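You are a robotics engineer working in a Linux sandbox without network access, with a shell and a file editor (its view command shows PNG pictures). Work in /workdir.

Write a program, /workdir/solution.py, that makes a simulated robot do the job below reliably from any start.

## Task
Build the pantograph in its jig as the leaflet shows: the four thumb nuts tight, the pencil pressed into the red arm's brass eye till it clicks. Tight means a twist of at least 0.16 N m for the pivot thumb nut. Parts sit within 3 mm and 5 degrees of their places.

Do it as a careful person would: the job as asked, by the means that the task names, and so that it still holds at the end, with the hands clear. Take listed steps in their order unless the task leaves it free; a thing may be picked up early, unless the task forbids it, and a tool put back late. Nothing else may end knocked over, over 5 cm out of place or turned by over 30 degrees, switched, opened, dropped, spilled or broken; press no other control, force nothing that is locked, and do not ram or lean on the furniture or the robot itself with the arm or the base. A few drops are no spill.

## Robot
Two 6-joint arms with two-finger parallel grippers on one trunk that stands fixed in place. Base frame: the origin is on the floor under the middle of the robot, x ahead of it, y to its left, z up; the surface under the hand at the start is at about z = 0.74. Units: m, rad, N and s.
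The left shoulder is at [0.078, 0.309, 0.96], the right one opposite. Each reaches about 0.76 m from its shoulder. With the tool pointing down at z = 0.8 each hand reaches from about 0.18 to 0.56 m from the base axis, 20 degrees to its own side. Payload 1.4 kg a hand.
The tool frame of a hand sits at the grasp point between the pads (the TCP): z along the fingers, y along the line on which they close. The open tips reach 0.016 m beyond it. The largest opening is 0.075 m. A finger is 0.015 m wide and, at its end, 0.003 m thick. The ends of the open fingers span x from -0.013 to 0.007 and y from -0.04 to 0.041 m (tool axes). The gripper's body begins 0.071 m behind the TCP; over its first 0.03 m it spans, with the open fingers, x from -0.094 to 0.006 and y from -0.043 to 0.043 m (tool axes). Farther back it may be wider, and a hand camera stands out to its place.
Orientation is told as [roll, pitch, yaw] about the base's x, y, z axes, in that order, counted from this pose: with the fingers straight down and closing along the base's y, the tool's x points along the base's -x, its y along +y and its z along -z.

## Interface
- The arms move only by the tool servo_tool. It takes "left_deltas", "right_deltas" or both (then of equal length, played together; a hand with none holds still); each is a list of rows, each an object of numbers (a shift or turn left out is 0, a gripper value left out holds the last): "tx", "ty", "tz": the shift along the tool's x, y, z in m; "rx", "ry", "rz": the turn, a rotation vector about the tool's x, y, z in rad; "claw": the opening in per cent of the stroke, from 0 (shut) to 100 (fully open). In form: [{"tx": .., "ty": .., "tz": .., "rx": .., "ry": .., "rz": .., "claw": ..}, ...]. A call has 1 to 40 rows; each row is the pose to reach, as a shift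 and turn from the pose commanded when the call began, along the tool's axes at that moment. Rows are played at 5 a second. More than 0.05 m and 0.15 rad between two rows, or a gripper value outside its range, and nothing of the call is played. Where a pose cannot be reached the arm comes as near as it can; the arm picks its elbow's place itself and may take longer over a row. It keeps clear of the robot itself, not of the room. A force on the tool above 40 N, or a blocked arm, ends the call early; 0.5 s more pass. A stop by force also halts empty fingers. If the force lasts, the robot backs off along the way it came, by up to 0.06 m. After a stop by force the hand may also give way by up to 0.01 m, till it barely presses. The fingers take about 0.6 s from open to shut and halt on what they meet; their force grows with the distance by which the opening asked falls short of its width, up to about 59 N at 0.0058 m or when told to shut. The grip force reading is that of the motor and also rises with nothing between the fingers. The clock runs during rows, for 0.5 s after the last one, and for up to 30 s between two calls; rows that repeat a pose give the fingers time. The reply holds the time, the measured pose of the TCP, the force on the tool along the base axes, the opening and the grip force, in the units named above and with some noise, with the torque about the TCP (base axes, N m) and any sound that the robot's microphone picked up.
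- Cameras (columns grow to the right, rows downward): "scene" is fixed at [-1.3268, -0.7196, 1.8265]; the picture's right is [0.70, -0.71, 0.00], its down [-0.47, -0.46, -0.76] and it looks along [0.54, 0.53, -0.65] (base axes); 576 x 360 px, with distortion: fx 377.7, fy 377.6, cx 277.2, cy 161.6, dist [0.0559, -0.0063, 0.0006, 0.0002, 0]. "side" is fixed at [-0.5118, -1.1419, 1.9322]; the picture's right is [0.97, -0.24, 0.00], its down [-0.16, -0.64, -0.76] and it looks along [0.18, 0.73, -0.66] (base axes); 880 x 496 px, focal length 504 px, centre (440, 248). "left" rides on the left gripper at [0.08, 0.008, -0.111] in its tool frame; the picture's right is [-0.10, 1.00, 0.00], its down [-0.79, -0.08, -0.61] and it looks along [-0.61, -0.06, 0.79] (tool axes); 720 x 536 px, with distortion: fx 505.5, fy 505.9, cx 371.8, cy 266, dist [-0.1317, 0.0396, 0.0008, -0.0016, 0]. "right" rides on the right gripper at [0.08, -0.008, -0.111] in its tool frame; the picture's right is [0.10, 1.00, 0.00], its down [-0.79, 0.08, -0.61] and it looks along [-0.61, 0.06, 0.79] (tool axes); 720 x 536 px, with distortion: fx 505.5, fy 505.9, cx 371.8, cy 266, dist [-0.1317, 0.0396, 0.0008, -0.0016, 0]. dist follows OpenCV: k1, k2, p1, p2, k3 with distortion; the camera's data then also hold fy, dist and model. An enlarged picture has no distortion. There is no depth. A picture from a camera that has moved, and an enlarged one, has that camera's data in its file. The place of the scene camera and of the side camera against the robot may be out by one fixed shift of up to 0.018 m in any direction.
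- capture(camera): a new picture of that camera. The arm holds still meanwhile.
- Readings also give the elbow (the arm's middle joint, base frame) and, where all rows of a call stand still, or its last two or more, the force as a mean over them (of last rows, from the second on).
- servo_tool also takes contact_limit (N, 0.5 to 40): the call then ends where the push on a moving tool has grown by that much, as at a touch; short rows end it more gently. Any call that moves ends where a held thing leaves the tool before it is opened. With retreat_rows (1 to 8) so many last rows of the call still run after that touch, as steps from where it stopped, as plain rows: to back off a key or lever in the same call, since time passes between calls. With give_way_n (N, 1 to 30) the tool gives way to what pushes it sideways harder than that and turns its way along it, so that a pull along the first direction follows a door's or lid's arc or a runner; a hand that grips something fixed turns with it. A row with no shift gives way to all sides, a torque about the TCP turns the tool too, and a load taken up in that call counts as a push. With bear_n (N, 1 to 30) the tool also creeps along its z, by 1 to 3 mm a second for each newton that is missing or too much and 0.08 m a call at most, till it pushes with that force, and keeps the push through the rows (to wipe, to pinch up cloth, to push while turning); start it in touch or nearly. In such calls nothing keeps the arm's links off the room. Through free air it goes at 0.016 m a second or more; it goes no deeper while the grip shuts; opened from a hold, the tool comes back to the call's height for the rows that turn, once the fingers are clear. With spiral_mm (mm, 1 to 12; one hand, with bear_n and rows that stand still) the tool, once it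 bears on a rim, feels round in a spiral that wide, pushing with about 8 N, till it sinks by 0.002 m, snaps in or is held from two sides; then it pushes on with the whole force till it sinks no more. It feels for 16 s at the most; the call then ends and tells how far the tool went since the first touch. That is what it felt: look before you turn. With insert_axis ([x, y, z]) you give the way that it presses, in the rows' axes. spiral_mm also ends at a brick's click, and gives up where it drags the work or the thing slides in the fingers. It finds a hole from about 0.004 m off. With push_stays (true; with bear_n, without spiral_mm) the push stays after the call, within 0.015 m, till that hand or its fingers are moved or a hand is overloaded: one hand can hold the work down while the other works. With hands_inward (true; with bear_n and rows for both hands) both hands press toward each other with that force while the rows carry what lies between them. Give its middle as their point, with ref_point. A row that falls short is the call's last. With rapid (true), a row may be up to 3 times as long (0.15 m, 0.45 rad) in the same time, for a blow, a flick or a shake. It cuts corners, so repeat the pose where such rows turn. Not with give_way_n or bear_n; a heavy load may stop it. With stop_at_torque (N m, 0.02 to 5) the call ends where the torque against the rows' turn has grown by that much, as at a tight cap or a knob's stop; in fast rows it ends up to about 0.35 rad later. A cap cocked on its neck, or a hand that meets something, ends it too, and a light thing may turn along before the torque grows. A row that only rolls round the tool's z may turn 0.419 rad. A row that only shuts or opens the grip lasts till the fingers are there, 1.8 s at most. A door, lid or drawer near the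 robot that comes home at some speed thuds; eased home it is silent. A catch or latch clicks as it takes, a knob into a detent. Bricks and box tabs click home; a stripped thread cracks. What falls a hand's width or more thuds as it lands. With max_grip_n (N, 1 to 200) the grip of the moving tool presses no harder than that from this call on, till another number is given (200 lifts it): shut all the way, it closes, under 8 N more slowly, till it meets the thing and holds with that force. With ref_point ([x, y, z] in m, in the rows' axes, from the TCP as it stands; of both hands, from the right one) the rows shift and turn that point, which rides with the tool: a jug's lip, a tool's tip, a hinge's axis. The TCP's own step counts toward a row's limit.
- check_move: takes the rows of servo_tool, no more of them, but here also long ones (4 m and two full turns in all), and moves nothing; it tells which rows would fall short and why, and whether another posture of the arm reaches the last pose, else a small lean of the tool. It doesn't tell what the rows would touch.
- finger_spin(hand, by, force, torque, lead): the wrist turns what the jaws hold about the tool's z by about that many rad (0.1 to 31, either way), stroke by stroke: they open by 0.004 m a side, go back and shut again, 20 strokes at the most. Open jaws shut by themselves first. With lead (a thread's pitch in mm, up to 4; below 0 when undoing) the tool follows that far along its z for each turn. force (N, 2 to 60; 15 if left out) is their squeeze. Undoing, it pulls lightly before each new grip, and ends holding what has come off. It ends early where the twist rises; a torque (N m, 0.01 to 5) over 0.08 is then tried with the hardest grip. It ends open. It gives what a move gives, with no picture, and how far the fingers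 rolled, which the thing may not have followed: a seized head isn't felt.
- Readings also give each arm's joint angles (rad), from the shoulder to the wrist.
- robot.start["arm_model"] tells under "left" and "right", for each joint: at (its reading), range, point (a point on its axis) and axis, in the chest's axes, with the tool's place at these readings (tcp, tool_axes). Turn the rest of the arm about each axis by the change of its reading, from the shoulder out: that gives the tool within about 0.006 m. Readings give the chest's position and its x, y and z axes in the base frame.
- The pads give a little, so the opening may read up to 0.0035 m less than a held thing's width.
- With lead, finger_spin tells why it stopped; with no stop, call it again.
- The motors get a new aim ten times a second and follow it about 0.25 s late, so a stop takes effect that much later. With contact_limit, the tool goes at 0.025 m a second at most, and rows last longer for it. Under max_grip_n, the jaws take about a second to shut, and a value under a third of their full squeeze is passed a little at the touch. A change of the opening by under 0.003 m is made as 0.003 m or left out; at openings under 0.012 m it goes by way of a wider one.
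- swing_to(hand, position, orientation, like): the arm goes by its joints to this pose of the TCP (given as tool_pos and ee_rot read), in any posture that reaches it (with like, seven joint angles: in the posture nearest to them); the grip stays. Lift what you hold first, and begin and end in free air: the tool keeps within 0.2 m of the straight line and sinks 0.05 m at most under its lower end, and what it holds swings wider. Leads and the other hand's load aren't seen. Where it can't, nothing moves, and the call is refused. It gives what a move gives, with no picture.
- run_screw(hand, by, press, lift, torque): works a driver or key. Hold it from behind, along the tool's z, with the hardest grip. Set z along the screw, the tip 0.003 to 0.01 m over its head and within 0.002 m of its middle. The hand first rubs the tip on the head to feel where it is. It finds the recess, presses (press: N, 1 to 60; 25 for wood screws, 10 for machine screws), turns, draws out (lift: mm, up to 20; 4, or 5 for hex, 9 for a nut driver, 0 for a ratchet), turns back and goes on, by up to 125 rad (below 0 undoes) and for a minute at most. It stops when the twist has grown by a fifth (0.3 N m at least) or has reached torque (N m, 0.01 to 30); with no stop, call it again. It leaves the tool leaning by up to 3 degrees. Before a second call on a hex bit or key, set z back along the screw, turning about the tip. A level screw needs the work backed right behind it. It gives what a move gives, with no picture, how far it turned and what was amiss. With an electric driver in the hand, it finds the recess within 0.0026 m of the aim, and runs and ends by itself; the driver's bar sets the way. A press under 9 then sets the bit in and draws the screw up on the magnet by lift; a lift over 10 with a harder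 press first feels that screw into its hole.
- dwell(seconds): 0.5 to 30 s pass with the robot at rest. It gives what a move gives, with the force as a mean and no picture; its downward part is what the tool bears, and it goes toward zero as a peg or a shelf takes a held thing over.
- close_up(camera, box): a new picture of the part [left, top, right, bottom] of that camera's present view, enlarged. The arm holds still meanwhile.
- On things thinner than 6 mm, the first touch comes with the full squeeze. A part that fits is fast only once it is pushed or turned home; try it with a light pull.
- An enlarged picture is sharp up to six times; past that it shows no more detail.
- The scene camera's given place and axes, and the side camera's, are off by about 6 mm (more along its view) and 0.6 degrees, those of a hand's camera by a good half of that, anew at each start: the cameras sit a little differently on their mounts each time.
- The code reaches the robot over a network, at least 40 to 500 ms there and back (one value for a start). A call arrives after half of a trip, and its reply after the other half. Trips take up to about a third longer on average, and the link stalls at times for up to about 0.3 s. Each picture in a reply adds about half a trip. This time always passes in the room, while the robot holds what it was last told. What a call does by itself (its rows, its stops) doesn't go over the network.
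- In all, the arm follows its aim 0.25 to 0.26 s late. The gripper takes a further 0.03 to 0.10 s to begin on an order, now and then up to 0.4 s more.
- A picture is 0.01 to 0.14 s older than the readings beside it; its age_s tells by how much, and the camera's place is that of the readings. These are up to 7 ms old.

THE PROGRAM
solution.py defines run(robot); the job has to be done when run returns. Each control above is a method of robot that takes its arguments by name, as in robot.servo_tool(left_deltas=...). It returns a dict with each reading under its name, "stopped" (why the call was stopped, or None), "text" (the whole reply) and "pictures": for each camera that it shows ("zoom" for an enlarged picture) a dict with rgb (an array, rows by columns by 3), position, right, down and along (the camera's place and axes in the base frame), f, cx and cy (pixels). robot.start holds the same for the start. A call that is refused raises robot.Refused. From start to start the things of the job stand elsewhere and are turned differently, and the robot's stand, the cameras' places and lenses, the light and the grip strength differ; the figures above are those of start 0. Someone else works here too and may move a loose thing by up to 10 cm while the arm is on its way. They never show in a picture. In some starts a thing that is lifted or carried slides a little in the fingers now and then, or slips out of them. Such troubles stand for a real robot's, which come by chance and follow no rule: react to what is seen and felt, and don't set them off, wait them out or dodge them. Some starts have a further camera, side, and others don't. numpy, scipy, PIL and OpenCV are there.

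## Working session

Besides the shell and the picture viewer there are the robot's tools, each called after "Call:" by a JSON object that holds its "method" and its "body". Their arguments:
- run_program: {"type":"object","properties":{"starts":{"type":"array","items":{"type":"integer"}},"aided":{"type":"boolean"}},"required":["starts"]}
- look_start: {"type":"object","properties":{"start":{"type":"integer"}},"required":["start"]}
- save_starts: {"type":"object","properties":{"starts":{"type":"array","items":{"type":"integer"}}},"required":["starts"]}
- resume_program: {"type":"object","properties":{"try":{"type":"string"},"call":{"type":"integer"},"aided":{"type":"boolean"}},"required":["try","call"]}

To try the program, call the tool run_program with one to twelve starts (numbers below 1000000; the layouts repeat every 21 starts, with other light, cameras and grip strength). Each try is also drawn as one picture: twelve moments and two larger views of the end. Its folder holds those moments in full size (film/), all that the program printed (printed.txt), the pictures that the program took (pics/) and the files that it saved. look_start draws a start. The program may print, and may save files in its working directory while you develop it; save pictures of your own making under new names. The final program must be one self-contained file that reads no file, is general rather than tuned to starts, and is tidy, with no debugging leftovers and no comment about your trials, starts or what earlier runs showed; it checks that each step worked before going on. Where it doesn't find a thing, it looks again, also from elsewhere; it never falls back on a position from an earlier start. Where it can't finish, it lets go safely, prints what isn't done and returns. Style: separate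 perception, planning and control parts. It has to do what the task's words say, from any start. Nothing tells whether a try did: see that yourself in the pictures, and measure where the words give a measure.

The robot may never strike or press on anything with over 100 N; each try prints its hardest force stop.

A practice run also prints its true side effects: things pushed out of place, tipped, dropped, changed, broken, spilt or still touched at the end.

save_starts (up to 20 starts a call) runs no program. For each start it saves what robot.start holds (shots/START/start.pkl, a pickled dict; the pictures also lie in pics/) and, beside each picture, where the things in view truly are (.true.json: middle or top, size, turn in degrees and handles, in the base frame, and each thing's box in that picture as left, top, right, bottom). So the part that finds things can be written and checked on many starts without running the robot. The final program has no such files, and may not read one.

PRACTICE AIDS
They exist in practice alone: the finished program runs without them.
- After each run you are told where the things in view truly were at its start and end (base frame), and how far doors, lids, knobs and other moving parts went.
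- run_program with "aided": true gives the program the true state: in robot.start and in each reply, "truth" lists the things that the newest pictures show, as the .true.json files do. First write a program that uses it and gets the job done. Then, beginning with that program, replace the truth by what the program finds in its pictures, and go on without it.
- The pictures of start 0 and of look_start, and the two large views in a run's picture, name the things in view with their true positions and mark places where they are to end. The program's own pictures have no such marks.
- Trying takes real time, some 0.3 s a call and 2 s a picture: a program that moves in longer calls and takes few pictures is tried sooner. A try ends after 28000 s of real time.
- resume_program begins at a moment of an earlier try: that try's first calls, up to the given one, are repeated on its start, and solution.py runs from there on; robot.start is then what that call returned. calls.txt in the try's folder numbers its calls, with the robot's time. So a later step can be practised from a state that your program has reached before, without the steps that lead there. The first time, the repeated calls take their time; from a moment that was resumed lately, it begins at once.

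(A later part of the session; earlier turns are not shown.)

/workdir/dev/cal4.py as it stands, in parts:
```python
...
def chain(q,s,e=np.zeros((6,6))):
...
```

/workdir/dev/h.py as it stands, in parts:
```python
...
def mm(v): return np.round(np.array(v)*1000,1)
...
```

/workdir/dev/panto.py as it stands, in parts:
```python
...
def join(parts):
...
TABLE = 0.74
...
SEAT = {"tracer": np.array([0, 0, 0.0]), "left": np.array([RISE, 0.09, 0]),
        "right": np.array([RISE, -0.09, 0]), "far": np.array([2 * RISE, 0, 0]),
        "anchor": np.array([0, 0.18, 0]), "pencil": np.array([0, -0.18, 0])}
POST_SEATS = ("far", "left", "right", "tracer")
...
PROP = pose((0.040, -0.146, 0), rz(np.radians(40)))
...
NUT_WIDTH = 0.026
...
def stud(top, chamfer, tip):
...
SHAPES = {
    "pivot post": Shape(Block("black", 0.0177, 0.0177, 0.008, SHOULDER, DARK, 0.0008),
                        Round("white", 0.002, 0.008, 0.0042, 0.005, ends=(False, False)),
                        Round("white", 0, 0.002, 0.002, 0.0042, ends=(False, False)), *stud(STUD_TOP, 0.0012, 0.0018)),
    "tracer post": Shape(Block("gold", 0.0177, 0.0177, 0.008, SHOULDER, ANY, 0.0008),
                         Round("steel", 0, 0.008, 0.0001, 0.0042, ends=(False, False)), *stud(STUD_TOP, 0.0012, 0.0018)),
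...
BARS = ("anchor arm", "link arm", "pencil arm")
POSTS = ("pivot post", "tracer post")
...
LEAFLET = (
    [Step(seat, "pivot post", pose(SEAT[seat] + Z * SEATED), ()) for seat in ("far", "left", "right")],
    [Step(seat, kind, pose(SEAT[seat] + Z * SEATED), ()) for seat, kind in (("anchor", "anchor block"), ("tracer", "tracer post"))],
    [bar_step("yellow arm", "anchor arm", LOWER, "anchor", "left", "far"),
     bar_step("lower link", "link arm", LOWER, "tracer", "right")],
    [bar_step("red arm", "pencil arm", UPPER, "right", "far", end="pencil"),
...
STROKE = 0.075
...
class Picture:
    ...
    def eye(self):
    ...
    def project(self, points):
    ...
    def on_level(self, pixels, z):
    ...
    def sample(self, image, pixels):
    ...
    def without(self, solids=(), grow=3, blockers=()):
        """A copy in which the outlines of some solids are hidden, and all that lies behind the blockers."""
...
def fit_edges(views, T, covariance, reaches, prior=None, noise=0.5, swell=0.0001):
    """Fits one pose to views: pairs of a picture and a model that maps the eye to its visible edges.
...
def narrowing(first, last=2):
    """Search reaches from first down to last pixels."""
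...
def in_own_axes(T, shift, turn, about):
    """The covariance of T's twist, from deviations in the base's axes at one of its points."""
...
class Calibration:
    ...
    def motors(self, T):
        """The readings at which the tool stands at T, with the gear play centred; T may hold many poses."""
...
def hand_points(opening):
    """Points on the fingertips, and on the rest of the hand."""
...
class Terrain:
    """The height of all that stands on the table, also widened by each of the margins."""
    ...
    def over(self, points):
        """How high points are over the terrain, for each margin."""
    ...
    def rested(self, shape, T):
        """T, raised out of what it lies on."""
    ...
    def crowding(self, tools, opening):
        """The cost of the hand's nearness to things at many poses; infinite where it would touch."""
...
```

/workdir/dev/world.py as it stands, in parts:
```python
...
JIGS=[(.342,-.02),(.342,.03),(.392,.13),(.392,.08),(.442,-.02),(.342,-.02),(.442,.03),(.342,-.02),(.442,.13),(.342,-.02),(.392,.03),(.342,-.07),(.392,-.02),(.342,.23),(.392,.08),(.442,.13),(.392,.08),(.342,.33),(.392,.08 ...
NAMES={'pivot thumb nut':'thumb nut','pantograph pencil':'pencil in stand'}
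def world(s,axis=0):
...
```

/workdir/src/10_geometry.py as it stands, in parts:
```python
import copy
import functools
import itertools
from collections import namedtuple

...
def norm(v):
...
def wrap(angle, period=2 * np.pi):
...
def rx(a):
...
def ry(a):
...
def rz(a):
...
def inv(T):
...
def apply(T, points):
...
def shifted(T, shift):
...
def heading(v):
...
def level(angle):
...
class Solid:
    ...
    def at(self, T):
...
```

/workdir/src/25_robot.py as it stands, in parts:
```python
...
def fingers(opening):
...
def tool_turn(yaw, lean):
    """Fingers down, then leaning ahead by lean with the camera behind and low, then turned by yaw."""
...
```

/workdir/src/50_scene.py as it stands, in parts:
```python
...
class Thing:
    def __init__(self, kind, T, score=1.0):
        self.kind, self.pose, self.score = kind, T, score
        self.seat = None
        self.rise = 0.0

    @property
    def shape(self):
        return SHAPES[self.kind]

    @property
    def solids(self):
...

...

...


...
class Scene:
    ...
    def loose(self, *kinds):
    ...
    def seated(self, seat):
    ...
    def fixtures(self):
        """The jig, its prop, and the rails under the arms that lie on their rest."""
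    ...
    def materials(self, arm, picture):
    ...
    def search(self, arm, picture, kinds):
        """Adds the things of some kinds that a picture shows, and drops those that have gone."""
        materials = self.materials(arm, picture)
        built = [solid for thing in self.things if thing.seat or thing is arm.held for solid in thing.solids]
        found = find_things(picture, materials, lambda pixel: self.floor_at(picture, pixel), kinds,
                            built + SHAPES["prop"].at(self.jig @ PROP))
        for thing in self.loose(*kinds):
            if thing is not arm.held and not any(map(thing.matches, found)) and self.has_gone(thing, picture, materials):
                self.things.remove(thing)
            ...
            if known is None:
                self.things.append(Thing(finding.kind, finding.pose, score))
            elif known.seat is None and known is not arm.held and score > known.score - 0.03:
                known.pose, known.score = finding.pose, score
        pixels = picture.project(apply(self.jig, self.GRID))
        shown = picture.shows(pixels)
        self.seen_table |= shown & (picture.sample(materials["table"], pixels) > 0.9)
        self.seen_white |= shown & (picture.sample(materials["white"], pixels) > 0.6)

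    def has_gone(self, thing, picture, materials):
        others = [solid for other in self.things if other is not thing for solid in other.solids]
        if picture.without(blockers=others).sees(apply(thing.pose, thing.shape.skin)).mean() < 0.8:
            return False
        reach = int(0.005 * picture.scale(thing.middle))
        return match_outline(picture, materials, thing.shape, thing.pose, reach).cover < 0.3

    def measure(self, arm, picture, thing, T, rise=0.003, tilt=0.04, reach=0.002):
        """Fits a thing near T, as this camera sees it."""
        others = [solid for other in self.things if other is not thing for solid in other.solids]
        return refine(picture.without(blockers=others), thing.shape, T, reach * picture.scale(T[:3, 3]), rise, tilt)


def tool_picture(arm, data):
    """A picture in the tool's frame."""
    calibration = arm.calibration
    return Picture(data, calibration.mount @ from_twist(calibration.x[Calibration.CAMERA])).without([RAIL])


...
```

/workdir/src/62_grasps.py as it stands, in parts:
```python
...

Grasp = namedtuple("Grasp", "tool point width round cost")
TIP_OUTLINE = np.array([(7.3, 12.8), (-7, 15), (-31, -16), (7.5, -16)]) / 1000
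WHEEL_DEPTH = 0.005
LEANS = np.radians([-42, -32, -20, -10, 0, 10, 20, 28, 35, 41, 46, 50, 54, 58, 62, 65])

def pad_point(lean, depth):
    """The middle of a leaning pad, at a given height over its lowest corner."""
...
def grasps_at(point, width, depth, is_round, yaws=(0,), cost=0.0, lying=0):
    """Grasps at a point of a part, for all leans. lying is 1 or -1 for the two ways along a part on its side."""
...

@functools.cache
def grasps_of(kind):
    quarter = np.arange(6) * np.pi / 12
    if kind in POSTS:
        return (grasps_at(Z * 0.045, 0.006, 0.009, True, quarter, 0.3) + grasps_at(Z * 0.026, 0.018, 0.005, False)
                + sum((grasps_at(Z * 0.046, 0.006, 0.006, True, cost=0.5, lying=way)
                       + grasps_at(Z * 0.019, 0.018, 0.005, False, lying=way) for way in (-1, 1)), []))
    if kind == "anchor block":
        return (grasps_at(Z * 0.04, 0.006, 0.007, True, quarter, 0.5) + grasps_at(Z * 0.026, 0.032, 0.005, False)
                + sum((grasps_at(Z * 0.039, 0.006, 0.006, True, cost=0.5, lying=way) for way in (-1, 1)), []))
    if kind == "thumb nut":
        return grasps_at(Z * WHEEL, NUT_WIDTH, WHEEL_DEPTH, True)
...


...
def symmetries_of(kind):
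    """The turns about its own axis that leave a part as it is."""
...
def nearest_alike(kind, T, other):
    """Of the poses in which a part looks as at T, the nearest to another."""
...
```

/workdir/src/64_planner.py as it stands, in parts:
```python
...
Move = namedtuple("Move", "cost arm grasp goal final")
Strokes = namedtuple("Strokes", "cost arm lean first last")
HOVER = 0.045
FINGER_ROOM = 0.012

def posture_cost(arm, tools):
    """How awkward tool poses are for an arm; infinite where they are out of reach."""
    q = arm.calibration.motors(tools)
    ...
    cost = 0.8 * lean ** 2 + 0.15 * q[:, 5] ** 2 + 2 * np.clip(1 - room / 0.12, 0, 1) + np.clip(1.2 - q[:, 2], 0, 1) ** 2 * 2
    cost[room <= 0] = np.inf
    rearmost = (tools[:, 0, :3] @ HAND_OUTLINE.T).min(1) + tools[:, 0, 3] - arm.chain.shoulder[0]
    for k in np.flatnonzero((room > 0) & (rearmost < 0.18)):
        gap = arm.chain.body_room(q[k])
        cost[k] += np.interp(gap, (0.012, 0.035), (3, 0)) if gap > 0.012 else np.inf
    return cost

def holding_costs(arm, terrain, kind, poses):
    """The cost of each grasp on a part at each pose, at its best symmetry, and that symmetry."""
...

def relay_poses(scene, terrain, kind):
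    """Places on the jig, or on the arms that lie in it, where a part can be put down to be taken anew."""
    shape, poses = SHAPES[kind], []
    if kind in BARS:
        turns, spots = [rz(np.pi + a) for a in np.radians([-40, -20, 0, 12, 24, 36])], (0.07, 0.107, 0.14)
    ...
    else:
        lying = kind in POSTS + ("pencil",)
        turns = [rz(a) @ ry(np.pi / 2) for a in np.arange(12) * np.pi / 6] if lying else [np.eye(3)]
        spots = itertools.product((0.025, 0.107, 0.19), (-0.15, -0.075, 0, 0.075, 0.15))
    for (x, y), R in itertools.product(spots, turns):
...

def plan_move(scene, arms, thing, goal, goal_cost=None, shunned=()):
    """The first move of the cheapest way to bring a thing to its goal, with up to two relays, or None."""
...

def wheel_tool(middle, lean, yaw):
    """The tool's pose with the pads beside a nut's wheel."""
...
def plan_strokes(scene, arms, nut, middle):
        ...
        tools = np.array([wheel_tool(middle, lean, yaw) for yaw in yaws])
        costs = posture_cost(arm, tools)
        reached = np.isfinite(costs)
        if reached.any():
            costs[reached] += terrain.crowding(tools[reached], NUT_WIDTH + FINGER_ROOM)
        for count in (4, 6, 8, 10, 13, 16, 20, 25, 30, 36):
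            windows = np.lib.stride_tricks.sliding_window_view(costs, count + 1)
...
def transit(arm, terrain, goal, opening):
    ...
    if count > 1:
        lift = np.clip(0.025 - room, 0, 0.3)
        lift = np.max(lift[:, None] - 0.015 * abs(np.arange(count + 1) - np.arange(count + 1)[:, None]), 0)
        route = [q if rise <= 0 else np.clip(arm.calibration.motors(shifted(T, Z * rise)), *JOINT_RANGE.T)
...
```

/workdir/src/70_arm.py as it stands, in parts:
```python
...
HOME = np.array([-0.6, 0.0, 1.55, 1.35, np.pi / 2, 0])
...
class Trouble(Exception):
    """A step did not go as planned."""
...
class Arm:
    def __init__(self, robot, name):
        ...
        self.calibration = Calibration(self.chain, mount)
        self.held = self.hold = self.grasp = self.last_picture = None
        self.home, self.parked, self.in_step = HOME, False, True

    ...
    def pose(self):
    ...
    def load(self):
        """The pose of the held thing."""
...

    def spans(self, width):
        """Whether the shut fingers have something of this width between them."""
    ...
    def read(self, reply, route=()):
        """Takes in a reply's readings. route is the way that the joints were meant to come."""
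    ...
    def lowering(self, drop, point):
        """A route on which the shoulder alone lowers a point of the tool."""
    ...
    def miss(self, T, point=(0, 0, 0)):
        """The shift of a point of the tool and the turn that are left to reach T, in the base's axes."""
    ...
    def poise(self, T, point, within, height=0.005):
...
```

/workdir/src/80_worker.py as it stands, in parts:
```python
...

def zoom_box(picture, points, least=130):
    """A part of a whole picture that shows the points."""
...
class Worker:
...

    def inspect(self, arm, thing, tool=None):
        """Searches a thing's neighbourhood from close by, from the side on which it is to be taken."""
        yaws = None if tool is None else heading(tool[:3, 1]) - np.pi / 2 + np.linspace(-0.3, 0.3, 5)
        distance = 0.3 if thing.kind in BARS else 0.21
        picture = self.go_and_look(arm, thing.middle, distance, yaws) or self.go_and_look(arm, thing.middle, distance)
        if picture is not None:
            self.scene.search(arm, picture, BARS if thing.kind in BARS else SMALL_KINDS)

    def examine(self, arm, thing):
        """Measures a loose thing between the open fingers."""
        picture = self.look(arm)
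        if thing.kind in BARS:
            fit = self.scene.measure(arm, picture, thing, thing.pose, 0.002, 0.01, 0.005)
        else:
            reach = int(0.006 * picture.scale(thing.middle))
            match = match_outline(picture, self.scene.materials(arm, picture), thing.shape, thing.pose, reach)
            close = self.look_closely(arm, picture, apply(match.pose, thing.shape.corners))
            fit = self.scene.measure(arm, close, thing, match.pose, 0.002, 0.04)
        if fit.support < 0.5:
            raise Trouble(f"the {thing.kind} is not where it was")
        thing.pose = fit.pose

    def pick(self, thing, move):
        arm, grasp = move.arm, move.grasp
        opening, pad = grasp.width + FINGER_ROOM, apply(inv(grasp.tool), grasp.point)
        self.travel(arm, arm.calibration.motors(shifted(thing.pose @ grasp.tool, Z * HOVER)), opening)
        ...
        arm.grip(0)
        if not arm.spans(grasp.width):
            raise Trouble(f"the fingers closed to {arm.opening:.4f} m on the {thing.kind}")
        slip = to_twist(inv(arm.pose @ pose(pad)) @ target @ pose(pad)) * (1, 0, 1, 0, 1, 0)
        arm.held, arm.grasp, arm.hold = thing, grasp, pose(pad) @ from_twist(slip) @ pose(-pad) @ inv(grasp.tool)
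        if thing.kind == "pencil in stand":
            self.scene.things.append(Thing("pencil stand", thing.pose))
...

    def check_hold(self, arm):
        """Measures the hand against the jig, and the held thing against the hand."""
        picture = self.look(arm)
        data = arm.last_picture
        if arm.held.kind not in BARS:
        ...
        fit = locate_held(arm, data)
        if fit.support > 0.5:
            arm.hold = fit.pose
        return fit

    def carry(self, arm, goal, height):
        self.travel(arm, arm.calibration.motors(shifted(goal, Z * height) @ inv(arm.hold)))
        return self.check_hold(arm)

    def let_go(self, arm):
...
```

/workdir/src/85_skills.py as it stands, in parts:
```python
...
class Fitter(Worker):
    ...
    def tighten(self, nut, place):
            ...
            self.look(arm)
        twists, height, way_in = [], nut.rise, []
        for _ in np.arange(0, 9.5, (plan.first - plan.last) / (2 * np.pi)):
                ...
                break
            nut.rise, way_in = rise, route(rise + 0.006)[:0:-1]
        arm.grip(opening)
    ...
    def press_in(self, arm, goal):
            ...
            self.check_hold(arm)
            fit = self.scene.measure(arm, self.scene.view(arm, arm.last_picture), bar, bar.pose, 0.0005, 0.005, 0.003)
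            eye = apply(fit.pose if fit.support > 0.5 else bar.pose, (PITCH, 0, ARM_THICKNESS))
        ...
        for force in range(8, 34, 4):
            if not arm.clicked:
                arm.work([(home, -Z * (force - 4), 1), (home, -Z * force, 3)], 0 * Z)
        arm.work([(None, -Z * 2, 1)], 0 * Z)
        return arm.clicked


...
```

```bash
cd /workdir; python - <<'E'
import re
def sub(path,a,b,n=1):
    s=open(path).read(); assert s.count(a)>=1,(path,a); open(path,'w').write(s.replace(a,b) if n==0 else s.replace(a,b,n))
# grasps
p='src/62_grasps.py'
sub(p,'Grasp = namedtuple("Grasp", "tool point width round cost")','Grasp = namedtuple("Grasp", "tool point width round cost rough", defaults=[False])')
sub(p,'LEANS = np.radians([-42, -32, -20, -10, 0, 10, 20, 28, 35, 41, 46, 50, 54, 58, 62, 65])','LEANS = np.radians([-42, -32, -20, -10, 0, 10, 20, 28, 35, 41, 46, 50, 54, 58, 62, 65, 68, 71])')
sub(p,'''@functools.cache
def grasps_of(kind):''','''def askew_grasps():
    """Pinches of a lying post from any side. They may turn it, so they only serve to bring it elsewhere."""
    point, found = Z * 0.024, []
    for turn, lean in itertools.product(np.radians([30, 60, 90, 120, 150, 210, 240, 270, 300, 330]), LEANS[6:12]):
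        R = rx(turn) @ tool_turn(0, lean + np.pi / 2)
        width = round(0.058 * abs(np.sin(turn)) + 0.018 * abs(np.cos(turn)), 3)
        found.append(Grasp(pose(point - R @ pad_point(lean, 0.006), R), point, width, False, 3, True))
    return found


@functools.cache
def grasps_of(kind):''')
sub(p,'''        return (grasps_at(Z * 0.045, 0.006, 0.009, True, quarter, 0.3) + grasps_at(Z * 0.026, 0.018, 0.005, False)
''','''        return (grasps_at(Z * 0.045, 0.006, 0.009, True, quarter, 0.3) + grasps_at(Z * 0.026, 0.018, 0.005, False)
                + grasps_at(Z * 0.049, 0.006, 0.0045, True, quarter, 2.5) + askew_grasps()
''')
sub(p,'''        return (grasps_at(Z * 0.04, 0.006, 0.007, True, quarter, 0.5) + grasps_at(Z * 0.026, 0.032, 0.005, False)
''','''        return (grasps_at(Z * 0.04, 0.006, 0.007, True, quarter, 0.5) + grasps_at(Z * 0.026, 0.032, 0.005, False)
                + grasps_at(Z * 0.041, 0.006, 0.004, True, quarter, 2.5)
''')
# planner
p='src/64_planner.py'
sub(p,'''HOVER = 0.045
''','''Drag = namedtuple("Drag", "cost arm turn way")
HOVER = 0.045
CRUISE = TABLE + 0.095
''')
sub(p,'''    """How awkward tool poses are for an arm; infinite where they are out of reach."""''','''    """How awkward tool poses are for an arm: more where it has had trouble, and infinite out of its reach."""''')
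sub(p,'''    cost[room <= 0] = np.inf
''','''    cost[room <= 0] = np.inf
    for T in arm.troubles:
        alike = np.einsum("nab,ab->n", tools[:, :3, :3], T[:3, :3]) > 1 + 2 * np.cos(0.3)
        cost += 2 * (alike & (np.linalg.norm(tools[:, :3, 3] - T[:3, 3], axis=1) < 0.06))
''')
sub(p,'''def holding_costs(''','''def hand_costs(arm, terrain, tools, opening):
    costs = posture_cost(arm, tools)
    reached = np.isfinite(costs)
    if reached.any():
        costs[reached] += terrain.crowding(tools[reached], opening)
    return costs


def holding_costs(''')
sub(p,'''def relay_poses(scene, terrain, kind):
    """Places on the jig, or on the arms that lie in it, where a part can be put down to be taken anew."""
    shape, poses = SHAPES[kind], []
''','''def relay_poses(scene, terrain, kind, attitude=None):
    """Places on the jig, or on the arms that lie in it, where a part can be put down to be taken anew."""
    shape, poses = SHAPES[kind], []
''')
sub(p,'''        lying = kind in POSTS + ("pencil",)
        turns = [rz(a) @ ry(np.pi / 2) for a in np.arange(12) * np.pi / 6] if lying else [np.eye(3)]
''','''        if attitude is None and kind in POSTS + ("pencil",):
            attitude = ry(np.pi / 2)
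        turns = [np.eye(3)] if attitude is None else [rz(a) @ attitude for a in np.arange(12) * np.pi / 6]
''')
s=open(p).read()
a=s.index('def plan_move('); b=s.index('def wheel_tool(')
s=s[:a]+'''def plan_move(scene, arms, thing, goal):
    """The first move of the cheapest way to bring a thing to its goal, with up to two relays, or None."""
    terrain, kind = Terrain(scene, thing), thing.kind.removesuffix(" in stand")
    grasps, symmetries = grasps_of(kind), symmetries_of(kind)
    base = np.array([2 + grasp.cost for grasp in grasps])
    for relays in (False, True):
        poses = [terrain.rested(thing.shape, thing.pose), goal] + (relay_poses(scene, terrain, kind) if relays else [])
        costs, turns = map(np.array, zip(*(holding_costs(arm, terrain, kind, poses) for arm in arms)))
        left = np.where(np.arange(len(poses)) == 1, 0, np.inf)
        for _ in range(2):
            onward = (costs + left[:, None]).min(1)
            left = np.minimum(left, (costs + onward[:, None] + base + 1).min((0, 2)))
            left[0] = np.inf
        total = costs[:, :1] + costs + left[:, None] + base
        a, p, g = np.unravel_index(total.argmin(), total.shape)
        if total[a, p, g] < (np.inf if relays else 8):
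            first, second = symmetries[turns[a, 0, g]], symmetries[turns[a, p, g]]
            grasp = grasps[g]._replace(tool=first @ grasps[g].tool, point=apply(first, grasps[g].point))
            return Move(total[a, p, g], arms[a], grasp, poses[p] @ second @ inv(first), p == 1)
        if np.isinf(costs[:, 0]).all():
            break
    return None


def plan_set_down(scene, arm):
    """Where the held thing is best put down just as it is held, or None."""
    terrain = Terrain(scene, arm.held)
    poses = relay_poses(scene, terrain, arm.held.kind, arm.load[:3, :3])
    costs = hand_costs(arm, terrain, np.array(poses) @ inv(arm.hold), arm.grasp.width + FINGER_ROOM) if poses else [np.inf]
    return poses[np.argmin(costs)] if np.isfinite(min(costs)) else None


def pressing_tool(thing, turn):
    """The tool's pose with the lowest corner of its shut fingers on top of a thing, and that corner."""
    corners = np.vstack([solid.corners for solid in fingers(0)])
    tip = min(corners[corners[:, 2] > 0], key=lambda corner: corner @ turn[2])
    top = max(thing.solids, key=lambda solid: solid.corners[:, 2].max())
    return pose(np.r_[top.middle[:2], top.corners[:, 2].max()] - turn @ tip, turn), tip


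def plan_drag(scene, arms, thing):
    """How a fingertip can pull a thing nearer that is too far off for a grasp, or None."""
    terrain, options = Terrain(scene, thing), []
    points = apply(terrain.rested(thing.shape, thing.pose), thing.shape.skin)
    for arm in arms:
        outward = (thing.middle - arm.chain.shoulder) * (1, 1, 0)
        turns = [tool_turn(heading(outward) + yaw, lean) @ rz(spin) for yaw in (0, -0.25, 0.25)
                 for lean in np.radians([20, 35, 45, 52, 58, 63, 68]) for spin in (0, -0.6, 0.6, -1, 1)]
        tools = np.array([pressing_tool(thing, turn)[0] for turn in turns])
        for angle, length in itertools.product(np.linspace(-1.5, 1.5, 11), (0.025, 0.05)):
            way = -level(heading(outward) + angle) * length
            if min(terrain.over(points + way * k)[:, margin].min() for k, margin in ((0.3, 0), (0.6, 1), (1, 3))) > -0.004:
                costs = np.mean([hand_costs(arm, terrain, tools + pose(way * k - Z * 0.005) - np.eye(4), 0)
                                 for k in (0, 0.5, 1)], 0) + 60 * norm(outward + way)
                options.append(Drag(costs.min(), arm, turns[costs.argmin()], way))
    return min((option for option in options if np.isfinite(option.cost)), key=lambda option: option.cost, default=None)


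'''+s[b:]
s=s.replace('''        costs = posture_cost(arm, tools)
        reached = np.isfinite(costs)
        if reached.any():
            costs[reached] += terrain.crowding(tools[reached], NUT_WIDTH + FINGER_ROOM)
        for count''','''        costs = hand_costs(arm, terrain, tools, NUT_WIDTH + FINGER_ROOM)
        for count''')
s=s.replace('''        lift = np.clip(0.025 - room, 0, 0.3)
''','''        lowest = np.array([apply(T, points)[:, 2].min() for T in tools])
        under_way = np.linalg.norm(tools[:, None, :2, 3] - tools[[0, -1], :2, 3], axis=2).min(1) > 0.05
        lift = np.clip(np.maximum(0.025 - room, (CRUISE - lowest) * under_way), 0, 0.3)
''')
open(p,'w').write(s)
# arm
p='src/70_arm.py'
sub(p,'self.home, self.parked, self.in_step = HOME, False, True','self.home, self.parked, self.in_step, self.troubles = HOME, False, True, []')
sub(p,'''    def spans(self, width):''','''    @property
    def empty(self):
        return self.opening < 0.002

    def spans(self, width):''')
# scene
p='src/50_scene.py'
sub(p,'''        self.seat = None
        self.rise = 0.0
''','''        self.seat = None
''')
sub(p,'''        """Adds the things of some kinds that a picture shows, and drops those that have gone."""
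''','''        """Takes in the things of some kinds that a picture shows, and returns them. Drops those that have gone."""
''')
sub(p,'''                            built + SHAPES["prop"].at(self.jig @ PROP))
        for thing in self.loose(*kinds):''','''                            built + SHAPES["prop"].at(self.jig @ PROP))
        found, seen = [self.sunk(picture, finding) for finding in found], []
        for thing in self.loose(*kinds):''')
sub(p,'''                self.things.append(Thing(finding.kind, finding.pose, score))
            elif known.seat is None and known is not arm.held and score > known.score - 0.03:
                known.pose, known.score = finding.pose, score
''','''                known = Thing(finding.kind, finding.pose, score)
                self.things.append(known)
            if known.seat is None and known is not arm.held and score > known.score - 0.03:
                known.pose, known.score = finding.pose, score
                seen.append(known)
''')
sub(p,'''(picture.sample(materials["white"], pixels) > 0.6)
''','''(picture.sample(materials["white"], pixels) > 0.6)
        return seen

    def sunk(self, picture, finding):
        """A post that seems to stand over a socket stands lower, with its foot in it or, if square to it, its block."""
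        if finding.kind not in POSTS or finding.pose[2, 2] < 0.9:
            return finding
        middle = apply(finding.pose, SHAPES[finding.kind].solids[0].middle)
        square_on = abs(wrap(heading((inv(self.jig) @ finding.pose)[:, 0]), np.pi / 2)) < 0.1
        point = picture.on_level(picture.project(middle), middle[2] - (0.016 if square_on else 0.008))[0]
        sockets = apply(self.jig, [SEAT[seat] for seat in POST_SEATS])
        if abs(sockets - point)[:, :2].max(1).min() > 0.007:
            return finding
        return finding._replace(pose=shifted(finding.pose, point - middle))
''')
sub(p,'''

def tool_picture(''','''
    def measure_seated(self, picture, thing, place):
        """Fits a thing in its place, at the height at which it fits best."""
        others = [solid for other in self.things if other is not thing and other.seat for solid in other.solids]
        picture = picture.without(blockers=others + self.fixtures()[:1])
        scale, fits = picture.scale(place[:3, 3]), []
        for rise in (0, 0.003, 0.006, 0.009, 0.014):
            T = shifted(place, Z * rise)
            slant = 0.01 if thing.kind in BARS else 0.03
            covariance = in_own_axes(T, (0.0007, 0.0007, 0.002), slant, thing.shape.middle)
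            fits.append(fit_edges([(picture, thing.shape.edges)], T, covariance,
                                  narrowing(max(0.0025 * scale, 5), 3 * thing.shape.roughness * scale)))
        return max(fits, key=lambda fit: fit.support * min(fit.count, 30))


def tool_picture(''')
sub(p,'''    def measure(self, arm, picture, thing''','''    def measure(self, picture, thing''')
for p in('src/80_worker.py','src/85_skills.py'): sub(p,'scene.measure(arm, ','scene.measure(',0)
# worker
p='src/80_worker.py'
s=open(p).read()
a=s.index('    def inspect('); b=s.index('    def examine(')
s=s[:a]+'''    def inspect(self, arm, thing, tool=None):
        """Searches a thing's neighbourhood from close by, from the side on which it is to be taken. Tells what it saw."""
        yaws = None if tool is None else heading(tool[:3, 1]) - np.pi / 2 + np.linspace(-0.3, 0.3, 5)
        distance = 0.3 if thing.kind in BARS else 0.21
        picture = self.go_and_look(arm, thing.middle, distance, yaws) or self.go_and_look(arm, thing.middle, distance)
        score, thing.score = thing.score, 0
        seen = [] if picture is None else self.scene.search(arm, picture, kinds_like(thing.kind))
        if thing not in seen:
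            thing.score = score - 0.15
        return seen

    def seek(self, kinds, point, enough):
        """Searches round a point from several sides, till enough is found."""
        arm = self.nearest_arm(point)
        for turn, distance in ((0, 0.33), (0.6, 0.28), (-0.6, 0.28)):
            if not enough():
                yaws = heading(point - arm.chain.shoulder) + turn + np.linspace(-0.2, 0.2, 3)
                picture = self.go_and_look(arm, point, distance, yaws)
                if picture is not None:
                    self.scene.search(arm, picture, kinds)

    def nearest_arm(self, point):
        return min(self.arms, key=lambda arm: norm(point - arm.chain.shoulder) + 0.05 * arm.parked)

'''+s[b:]
s=s.replace('''        if fit.support < 0.5:
            raise Trouble(f"the {thing.kind} is not where it was")''','''        if fit.support < 0.5:
            self.scene.things.remove(thing)
            raise Trouble(f"the {thing.kind} is not where it was")''')
s=s.replace('''        if not arm.spans(grasp.width):
            raise Trouble(f"the fingers''','''        if arm.empty or not (grasp.rough or arm.spans(grasp.width)):
            raise Trouble(f"the fingers''')
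s=s.replace('''    def check_hold(self, arm):
        """Measures the hand against the jig, and the held thing against the hand."""
        picture = self.look(arm)
''','''    def drag(self, thing, plan):
        """Presses a fingertip on a thing and pulls it over the table."""
        arm = plan.arm
        self.travel(arm, arm.calibration.motors(shifted(pressing_tool(thing, plan.turn)[0], Z * HOVER)), 0)
        self.examine(arm, thing)
        tool, tip = pressing_tool(thing, plan.turn)
        arm.settle(shifted(tool, Z * 0.015), 2 * GRASP_WITHIN, tip)
        route = arm.lowering(arm.poise(tool, tip, GRASP_WITHIN, 0.006), tip)
        arm.run(route + route[-1:], forces=[0 * Z] * len(route) + [-3 * Z], point=tip)
        if arm.miss(tool, tip)[2] > 0.006:
            raise Trouble(f"the fingertip missed the {thing.kind}")
        route = [arm.calibration.motors(shifted(tool, plan.way * k)) for k in np.linspace(0.1, 1, 10)]
        arm.run(route, forces=[-4 * Z] * len(route), point=tip)
        arm.move(shifted(arm.pose, Z * HOVER), 0.012)
        thing.pose = shifted(thing.pose, plan.way)

    def check_hold(self, arm):
        """Measures the hand against the jig, and the held thing against the hand."""
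        if arm.empty:
            raise Trouble(f"the {arm.held.kind} slipped out of the fingers")
        picture = self.look(arm)
        if arm.grasp.rough:
            return
''')
s=s.replace('''        if fit.support > 0.5:
            arm.hold = fit.pose
        return fit

    def carry(self, arm, goal, height):
        self.travel(arm, arm.calibration.motors(shifted(goal, Z * height) @ inv(arm.hold)))
        return self.check_hold(arm)
''','''        if fit.support > 0.5:
            arm.hold = fit.pose

    def carry(self, arm, goal):
        """Brings the held thing over a goal, and makes sure that it is still held so that it can be put there."""
        self.travel(arm, arm.calibration.motors(shifted(goal, Z * 0.04) @ inv(arm.hold)))
        self.check_hold(arm)
''')
s=s.replace('''def zoom_box(''','''def kinds_like(kind):
    """The kinds that are looked for together with one."""
    return BARS if kind in BARS else SMALL_KINDS + ("pencil",) * (kind == "pencil")


def zoom_box(''')
open(p,'w').write(s)
# skills
p='src/85_skills.py'
sub(p,'twists, height, way_in = [], nut.rise, []','twists, height, way_in = [], nut.pose[2, 3] - place[2, 3], []')
sub(p,'nut.rise, way_in = rise, route(rise + 0.006)[:0:-1]','way_in = route(rise + 0.006)[:0:-1]')
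sub(p,'''        return arm.clicked
''','''        if not arm.clicked:
            raise Trouble("the pencil does not click in")
''')
E
cat > src/90_job.py <<'E'
# ----------------------------------------------------------------------------
# The job: the leaflet's steps, each one checked, and what is done when one goes wrong
# ----------------------------------------------------------------------------

MOST_FAILURES = 8
AWKWARD = 18


def kinds_for(step):
    return ("pencil in stand", "pencil") if step.kind == "pencil" else (step.kind,)


class Job(Fitter):
    def __init__(self, robot):
        super().__init__(robot)
        self.setbacks = (Trouble, robot.Refused)
        self.ready, self.done, self.failures = False, set(), Counter()
        self.last_place = None

    def choose(self, step):
        """The loose part that is best taken for a step, and its first move, if it can be grasped."""
        def enough():
            return self.scene.loose(*kinds_for(step))

        if not enough() and self.last_place is not None:
            self.seek(kinds_like(step.kind), self.last_place, enough)
        if not enough():
            self.survey(self.arms, kinds_like(step.kind), enough)
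        if not enough():
            raise Trouble(f"no {step.kind} is found")
        options = [(thing, plan_move(self.scene, self.arms, thing, self.scene.jig @ step.place)) for thing in enough()]
        return min(options, key=lambda option: (option[1].cost if option[1] else AWKWARD) - 12 * min(option[0].score, 0.7))

    def find(self, step):
        """Chooses a part, and makes sure by a close look that it lies where it is thought to."""
        checked = []
        for _ in range(8):
            thing, move = self.choose(step)
            self.last_place = thing.middle
            if thing in checked:
                return thing, move
            if move:
                checked += [thing] + self.inspect(move.arm, thing, thing.pose @ move.grasp.tool)
            else:
                checked += [thing] + self.inspect(self.nearest_arm(thing.middle), thing)
        raise Trouble(f"no {step.kind} is found")

    def fetch(self, step):
        """Brings a part over its place, by way of drags and relays where needed."""
        for _ in range(8):
            thing, move = self.find(step)
            drag = plan_drag(self.scene, self.arms, thing) if move is None or move.cost > AWKWARD else None
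            if drag:
                self.drag(thing, drag)
                continue
            if move is None:
                break
            self.pick(thing, move)
            self.carry(move.arm, move.goal)
            if move.final:
                return move
            self.lay_down(move.arm, move.goal)
            self.let_go(move.arm)
        raise Trouble(f"the {step.kind} cannot be brought to its place")

    def height_in_place(self, arm, thing, step):
        """How far a thing stands above its place, or None if it is not seen there from any of three sides."""
        place = nearest_alike(thing.kind, self.scene.jig @ step.place, thing.pose)
        middle = apply(place, thing.shape.middle)
        for turn in (None, 0.4, -0.4):
            if turn is None:
                picture = self.look(arm)
            else:
                yaws = heading(middle - arm.chain.shoulder) + turn + np.linspace(-0.2, 0.2, 3)
                picture = self.go_and_look(arm, middle, 0.3 if thing.kind in BARS else 0.2, yaws)
            if picture is None:
                continue
            if thing.kind not in BARS:
                picture = self.look_closely(arm, picture, apply(place, thing.shape.corners))
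            fit = self.scene.measure_seated(picture, thing, place)
            off = apply(fit.pose, thing.shape.middle) - middle
            if fit.support > 0.6 and fit.count > 20 and norm(off[:2]) < 0.003:
                thing.pose = shifted(place, Z * off[2])
                return off[2]
        return None

    def confirm(self, arm, thing, step):
        """Takes a thing as seated if it is seen in its place; a nut may still stand high on its stud."""
        height = self.height_in_place(arm, thing, step)
        if height is None or height > (THREAD_LENGTH if thing.kind == "thumb nut" else 0) + 0.0025:
            thing.seat = None
            raise Trouble(f"the {thing.kind} does not sit in its place")
        thing.seat = step.name
        if thing.kind != "thumb nut":
            thing.pose = shifted(thing.pose, -Z * height)
        return height

    def perform(self, step):
        thing = self.scene.seated(step.name)
        if thing is None:
            move = self.fetch(step)
            thing = move.arm.held
            if step.kind == "pencil":
                self.press_in(move.arm, move.goal)
            elif step.studs:
                self.thread(move.arm, move.goal, step.studs)
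            else:
                self.plug(move.arm, move.goal)
            self.let_go(move.arm)
            self.confirm(move.arm, thing, step)
        else:
            self.confirm(self.nearest_arm(thing.middle), thing, step)
        if step.kind == "thumb nut":
            arm = self.tighten(thing, self.scene.jig @ step.place)
            if self.confirm(arm, thing, step) > 0.002:
                raise Trouble("the nut is not down on the arms")
        self.done.add(step.name)

    def regroup(self, step):
        """After a setback: gets the hands empty and clear, and finds what has fallen."""
        for arm in self.arms:
            if arm.parked:
                continue
            arm.troubles.append(arm.pose)
            if arm.held is None:
                arm.move(shifted(arm.pose, Z * HOVER), 0.012, opening=arm.opening + FINGER_ROOM, fingers_first=True)
            elif arm.empty:
                self.recover_fallen(arm, step)
            else:
                self.set_down(arm)

    def recover_fallen(self, arm, step):
        thing, arm.held = arm.held, None
        self.scene.things.remove(thing)
        self.last_place = thing.middle * (1, 1, 0) + Z * TABLE
        arm.move(shifted(arm.pose, Z * 0.03), opening=STROKE)
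        if norm(apply(self.scene.jig @ step.place, thing.shape.middle) - apply(thing.pose, thing.shape.middle)) < 0.06:
            with contextlib.suppress(Trouble):
                self.confirm(arm, thing, step)
                self.scene.things.append(thing)
                return
        count = len(self.scene.loose(thing.kind))
        self.seek(kinds_like(thing.kind), self.last_place, lambda: len(self.scene.loose(thing.kind)) > count)

    def set_down(self, arm):
        arm.move(shifted(arm.pose, Z * 0.03), 0.008)
        goal = plan_set_down(self.scene, arm)
        if goal is None:
            goal = arm.taken_at
        self.carry(arm, goal)
        self.lay_down(arm, goal)
        self.let_go(arm)

    def next_step(self):
        """The step of the leaflet's first unfinished picture that has failed least."""
        for group in LEAFLET:
            steps = [step for step in group if step.name not in self.done]
            if steps:
                return min(steps, key=lambda step: self.failures[step.name] // 2)
        return None

    def build(self):
        upset = None
        while (step := self.next_step()) and self.failures[step.name] < MOST_FAILURES:
            try:
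                if upset:
                    self.regroup(upset)
                    upset = None
                if not self.ready:
                    self.prepare()
                    self.ready = True
                self.perform(step)
            except self.setbacks as setback:
                print(f"{step.name}: {setback}")
                self.failures[step.name] += 1
                upset = step

    def withdraw(self):
        for arm in self.arms:
            for action in (self.set_down, self.park) if arm.held else (self.park,):
                try:
                    action(arm)
                except self.setbacks as setback:
                    print(f"withdrawing the {arm.name} arm: {setback}")


def run(robot):
    job = Job(robot)
    job.build()
    job.withdraw()
    undone = [step.name for group in LEAFLET for step in group if step.name not in job.done]
    print("Not done: " + ", ".join(undone) if undone else "The pantograph is built.")
E
python - <<'E'
def sub(path,a,b,n=1):
    s=open(path).read(); assert s.count(a)>=1,(path,a); open(path,'w').write(s.replace(a,b,n))
sub('/workdir/src/10_geometry.py','import copy\n','import contextlib\nimport copy\n')
sub('/workdir/src/10_geometry.py','from collections import namedtuple','from collections import Counter, namedtuple')
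sub('/workdir/src/70_arm.py','self.held = self.hold = self.grasp = self.last_picture = None','self.held = self.hold = self.grasp = self.taken_at = self.last_picture = None')
sub('/workdir/src/80_worker.py','''        if thing.kind == "pencil in stand":''','''        arm.taken_at = thing.pose
        if thing.kind == "pencil in stand":''')
E
python dev/build.py
cat > dev/feas.py <<'E'
exec(open('/workdir/dev/world.py').read())
for s in map(int,sys.argv[1:]):
  for axis in (0,45,90,135):
    w=world(s,axis); S=w.scene; out=[]
    for a in w.arms: a.troubles=[]
    for group in LEAFLET[:2]+(LEAFLET[2:] if axis==0 else ()):
        for step in group:
            kind='pencil in stand' if step.kind=='pencil' else step.kind
            goal=S.jig@step.place
            ms=[(plan_move(S,w.arms,t,goal),t) for t in S.loose(kind)]
            if not ms: continue
            m,t=min(ms,key=lambda x:x[0].cost if x[0] else 1e9); txt=''
            for k in range(5):
                if m and m.cost<AWKWARD: break
                d=plan_drag(S,w.arms,t)
                if not d: break
                txt+=f'D{d.arm.name[0]}{np.round(d.way[:2]*100)}'; t.pose=shifted(t.pose,d.way); m=plan_move(S,w.arms,t,goal)
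            if txt or not m or m.cost>9.5: out.append(f'{step.name[:8]}:{txt}'+(f'{m.arm.name[0]}{"" if m.final else "R"}{"a" if m.grasp.rough else ""}{m.cost:.0f}' if m else f'NONE{np.round(t.middle[:2]*100)}'))
            t.pose=goal; t.seat=step.name
    print(s,axis,' '.join(out),flush=True)
E
time (python dev/feas.py 1 2 4 6 7 > /tmp/a.txt 2>&1 &  python dev/feas.py 8 9 10 12 17 > /tmp/b.txt 2>&1; wait); cat /tmp/a.txt /tmp/b.txt
```

```text
1 0 red arm:lR11
1 45 
1 90 
1 135 
2 0 right:Dr[-5. -2.]r5
2 45 right:Dr[-5. -2.]r5
2 90 right:Dr[-5. -2.]r5
2 135 right:Dr[-5. -2.]r5
4 0 anchor:Dr[-5. -0.]r5 red arm:lR12
4 45 anchor:Dr[-5. -0.]r5 tracer:Dr[-5. -2.]rRa16
4 90 anchor:Dr[-5. -2.]r5 tracer:Dr[-4. -3.]rRa16
4 135 anchor:Dr[-5. -2.]r5 tracer:Dr[-3. -4.]rRa13
6 0 right:NONE[74. -5.] tracer:rR10 red arm:lR12
6 45 right:NONE[74. -5.] tracer:NONE[ 63. -21.]
6 90 right:NONE[75. -4.] tracer:rR11
6 135 right:NONE[75. -4.]
7 0 tracer:rRa13 red arm:lR11
7 45 tracer:rR11
7 90 tracer:rR13
7 135 tracer:rRa14
8 0 right:l10 left nut:rR11 right nu:Dr[-5.  2.]r4
8 45 right:l10
8 90 right:l10
8 135 right:l10
9 0 tracer:rRa14 red arm:lR11
9 45 
9 90 tracer:rR10
9 135 tracer:rRa12
10 0 right:r12 tracer:Dl[-3.  4.]lRa15 red arm:lR11
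10 45 right:r12 tracer:Dl[-1.  5.]lR10
10 90 right:r12 tracer:Dl[-1.  5.]lRa13
10 135 right:r12 tracer:Dl[-3.  4.]lRa16
12 0 red arm:lR11
12 45 
12 90 
12 135 
17 0 right:lRa11
17 45 
17 90 
17 135 
real	3m32.232s
user	5m37.438s
sys	0m1.547s
```

```bash
cd /workdir; cat > dev/q2.py <<'E'
exec(open('/workdir/dev/world.py').read())
for s,kind in((2,'pivot post'),(4,'anchor block'),(10,'pivot post')):
    w=world(s); S=w.scene; arm=w.arms[0]; arm.troubles=[]
    t=max(S.loose(kind),key=lambda t:t.middle[0]); terrain=Terrain(S,t); print(s,mm(t.middle),mm(arm.chain.shoulder))
    az=heading(t.middle-arm.chain.shoulder); top=t.shape.corners[:,2].max()
    for lean in np.radians([58,62,65,68,71]):
        R=tool_turn(az,lean); T=pose(apply(t.pose,Z*(top-0.005))-R@pad_point(lean,0.004),R)
        tips,body=hand_points(0.018)
        print(round(np.degrees(lean)),np.round(arm.calibration.motors(T)*100),mm(terrain.over(apply(T,body)).min(0)),mm(pad_point(lean,0.004)))
w=world(6); S=w.scene; arm=w.arms[0]; arm.troubles=[]
t=max(S.loose('pivot post'),key=lambda t:t.middle[0]); terrain=Terrain(S,t); az=heading(t.middle-arm.chain.shoulder); print(mm(t.middle))
for lean in np.radians([52,58,63,68]):
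    for spin in (0,0.6,1,1.3,1.57):
        T,tip=pressing_tool(t,tool_turn(az,lean)@rz(spin)); tips,body=hand_points(0)
        print(round(np.degrees(lean)),spin,np.round(arm.calibration.motors(T)*100),mm(terrain.over(apply(T,body)).min(0)))
E
python dev/q2.py; python - <<'E'
import pickle
st=pickle.load(open('/workdir/shots/0/start.pkl','rb')); print(st['arm_model']['right']['range'])
E
```

```text
2 [759. -74. 759.] [  60.  -300.   959.9]
58 [ 31. 156.  24.  32. 157.   0.] [  8.8   8.8   8.7 -15.2 -15.2] [4.7 0.  9.4]
62 [ 31. 158.  24.  22. 157.   0.] [ -2.6  -2.6  -3.  -26.6 -26.6] [4.9 0.  8.9]
65 [ 31. 146.  54.  -0. 157.   0.] [ -2.4 -11.2 -11.2 -35.2 -35.2] [5.  0.  8.4]
68 [ 31. 141.  67. -15. 157.   0.] [ 10.3 -11.  -19.7 -35.  -43.7] [5.  0.  7.7]
71 [ 31. 140.  76. -27. 157.   0.] [  2.   -5.3 -19.5 -40.7 -52. ] [5.1 0.  6.9]
4 [ 810. -268.  755.] [  60.  -300.   959.9]
58 [  4. 157.  24.  30. 157.  -0.] [30.8 30.8 30.8 12.8 10.8] [4.7 0.  9.4]
62 [  4. 160.  24.  21. 157.   0.] [19.4 19.4 19.4  1.4 -0.6] [4.9 0.  8.9]
65 [  4. 162.  24.  14. 157.  -0.] [10.8 10.8 10.8 -7.2 -9.2] [5.  0.  8.4]
68 [  4. 164.  24.   6. 157.   0.] [  2.3   2.3   2.3 -15.7 -17.7] [5.  0.  7.7]
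71 [  4. 161.  34.  -7. 157.   0.] [ -6.  -6.  -6. -24. -26.] [5.1 0.  6.9]
10 [ 780. -371.  759.] [  60.  -300.   959.9]
58 [-10. 156.  24.  32. 157.   0.] [20.8 20.8 20.8 20.8 20.8] [4.7 0.  9.4]
62 [-10. 139.  63.   2. 157.   0.] [9.4 9.4 9.4 9.4 9.4] [4.9 0.  8.9]
65 [-10. 135.  75. -11. 157.   0.] [0.8 0.8 0.8 0.8 0.8] [5.  0.  8.4]
68 [-10. 133.  84. -24. 157.   0.] [-7.7 -7.7 -7.7 -7.7 -7.7] [5.  0.  7.7]
71 [-10. 133.  91. -35. 157.  -0.] [-16. -16. -16. -16. -16.] [5.1 0.  6.9]
[735.2 -45.1 749. ]
52 0 [ 36. 157.  24.  41. 157.  -0.] [  8.8  -4.4 -10.5 -11.9 -18.6]
52 0.6 [ 32. 158.  24.  40. 154.  57.] [ 11.5  11.5  -9.8 -11.6 -20.7]
52 1 [ 29. 161.  24.  38. 152.  96.] [ 11.2 -12.8 -12.8 -15.3 -21.7]
52 1.3 [ 28. 157.  36.  29. 151. 125.] [-16.1 -16.1 -16.1 -18.3 -22.1]
52 1.57 [ 30. 145.  65.  13. 152. 153.] [ -5.3 -17.2 -18.6 -18.9 -19.4]
58 0 [ 36. 154.  38.  19. 157.  -0.] [ -8.3  -8.3 -14.1 -21.1 -21.1]
58 0.6 [ 32. 149.  50.  12. 153.  58.] [ -3.1 -11.4 -15.3 -23.3 -23.3]
58 1 [ 29. 145.  63.   3. 151.  96.] [ -1.5 -16.4 -16.4 -18.1 -24.4]
58 1.3 [ 28. 143.  73.  -5. 150. 126.] [-20.  -20.  -21.3 -24.9 -24.9]
58 1.57 [ 30. 139.  85. -13. 152. 154.] [-21.1 -21.1 -22.1 -22.2 -22.3]
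63 0 [ 36. 141.  72. -10. 157.  -0.] [-22.6 -22.6 -22.6 -23.3 -23.3]
63 0.6 [ 31. 141.  76. -13. 153.  58.] [-17.2 -17.2 -17.2 -25.6 -25.6]
63 1 [ 29. 140.  81. -19. 151.  97.] [-19.6 -19.6 -20.5 -26.8 -26.8]
63 1.3 [ 28. 140.  87. -24. 149. 126.] [-23.3 -23.3 -23.9 -27.2 -27.2]
63 1.57 [ 30. 139.  95. -31. 151. 154.] [-12.5 -24.8 -24.9 -25.1 -25.1]
68 0 [ 36. 137.  88. -31. 157.  -0.] [-36.8 -36.8 -36.8 -36.8 -36.8]
68 0.6 [ 31. 138.  90. -33. 153.  58.] [-31.2 -31.2 -31.2 -31.2 -31.2]
68 1 [ 29. 139.  92. -37. 150.  97.] [-22.9 -22.9 -23.1 -29.2 -29.2]
68 1.3 [ 27. 141.  95. -41. 149. 127.] [-26.8 -26.8 -26.8 -29.7 -29.7]
68 1.57 [ 29. 141. 101. -47. 151. 155.] [-12.8 -27.8 -27.9 -28.2 -28.4]
[[-2.58309, 3.01942], [-1.53589, 2.05949], [0.0, 0.0], [0.03491, 3.05433], [-1.53589, 1.53589], [0.03491, 3.10669], [-2.05949, 2.05949]]
```

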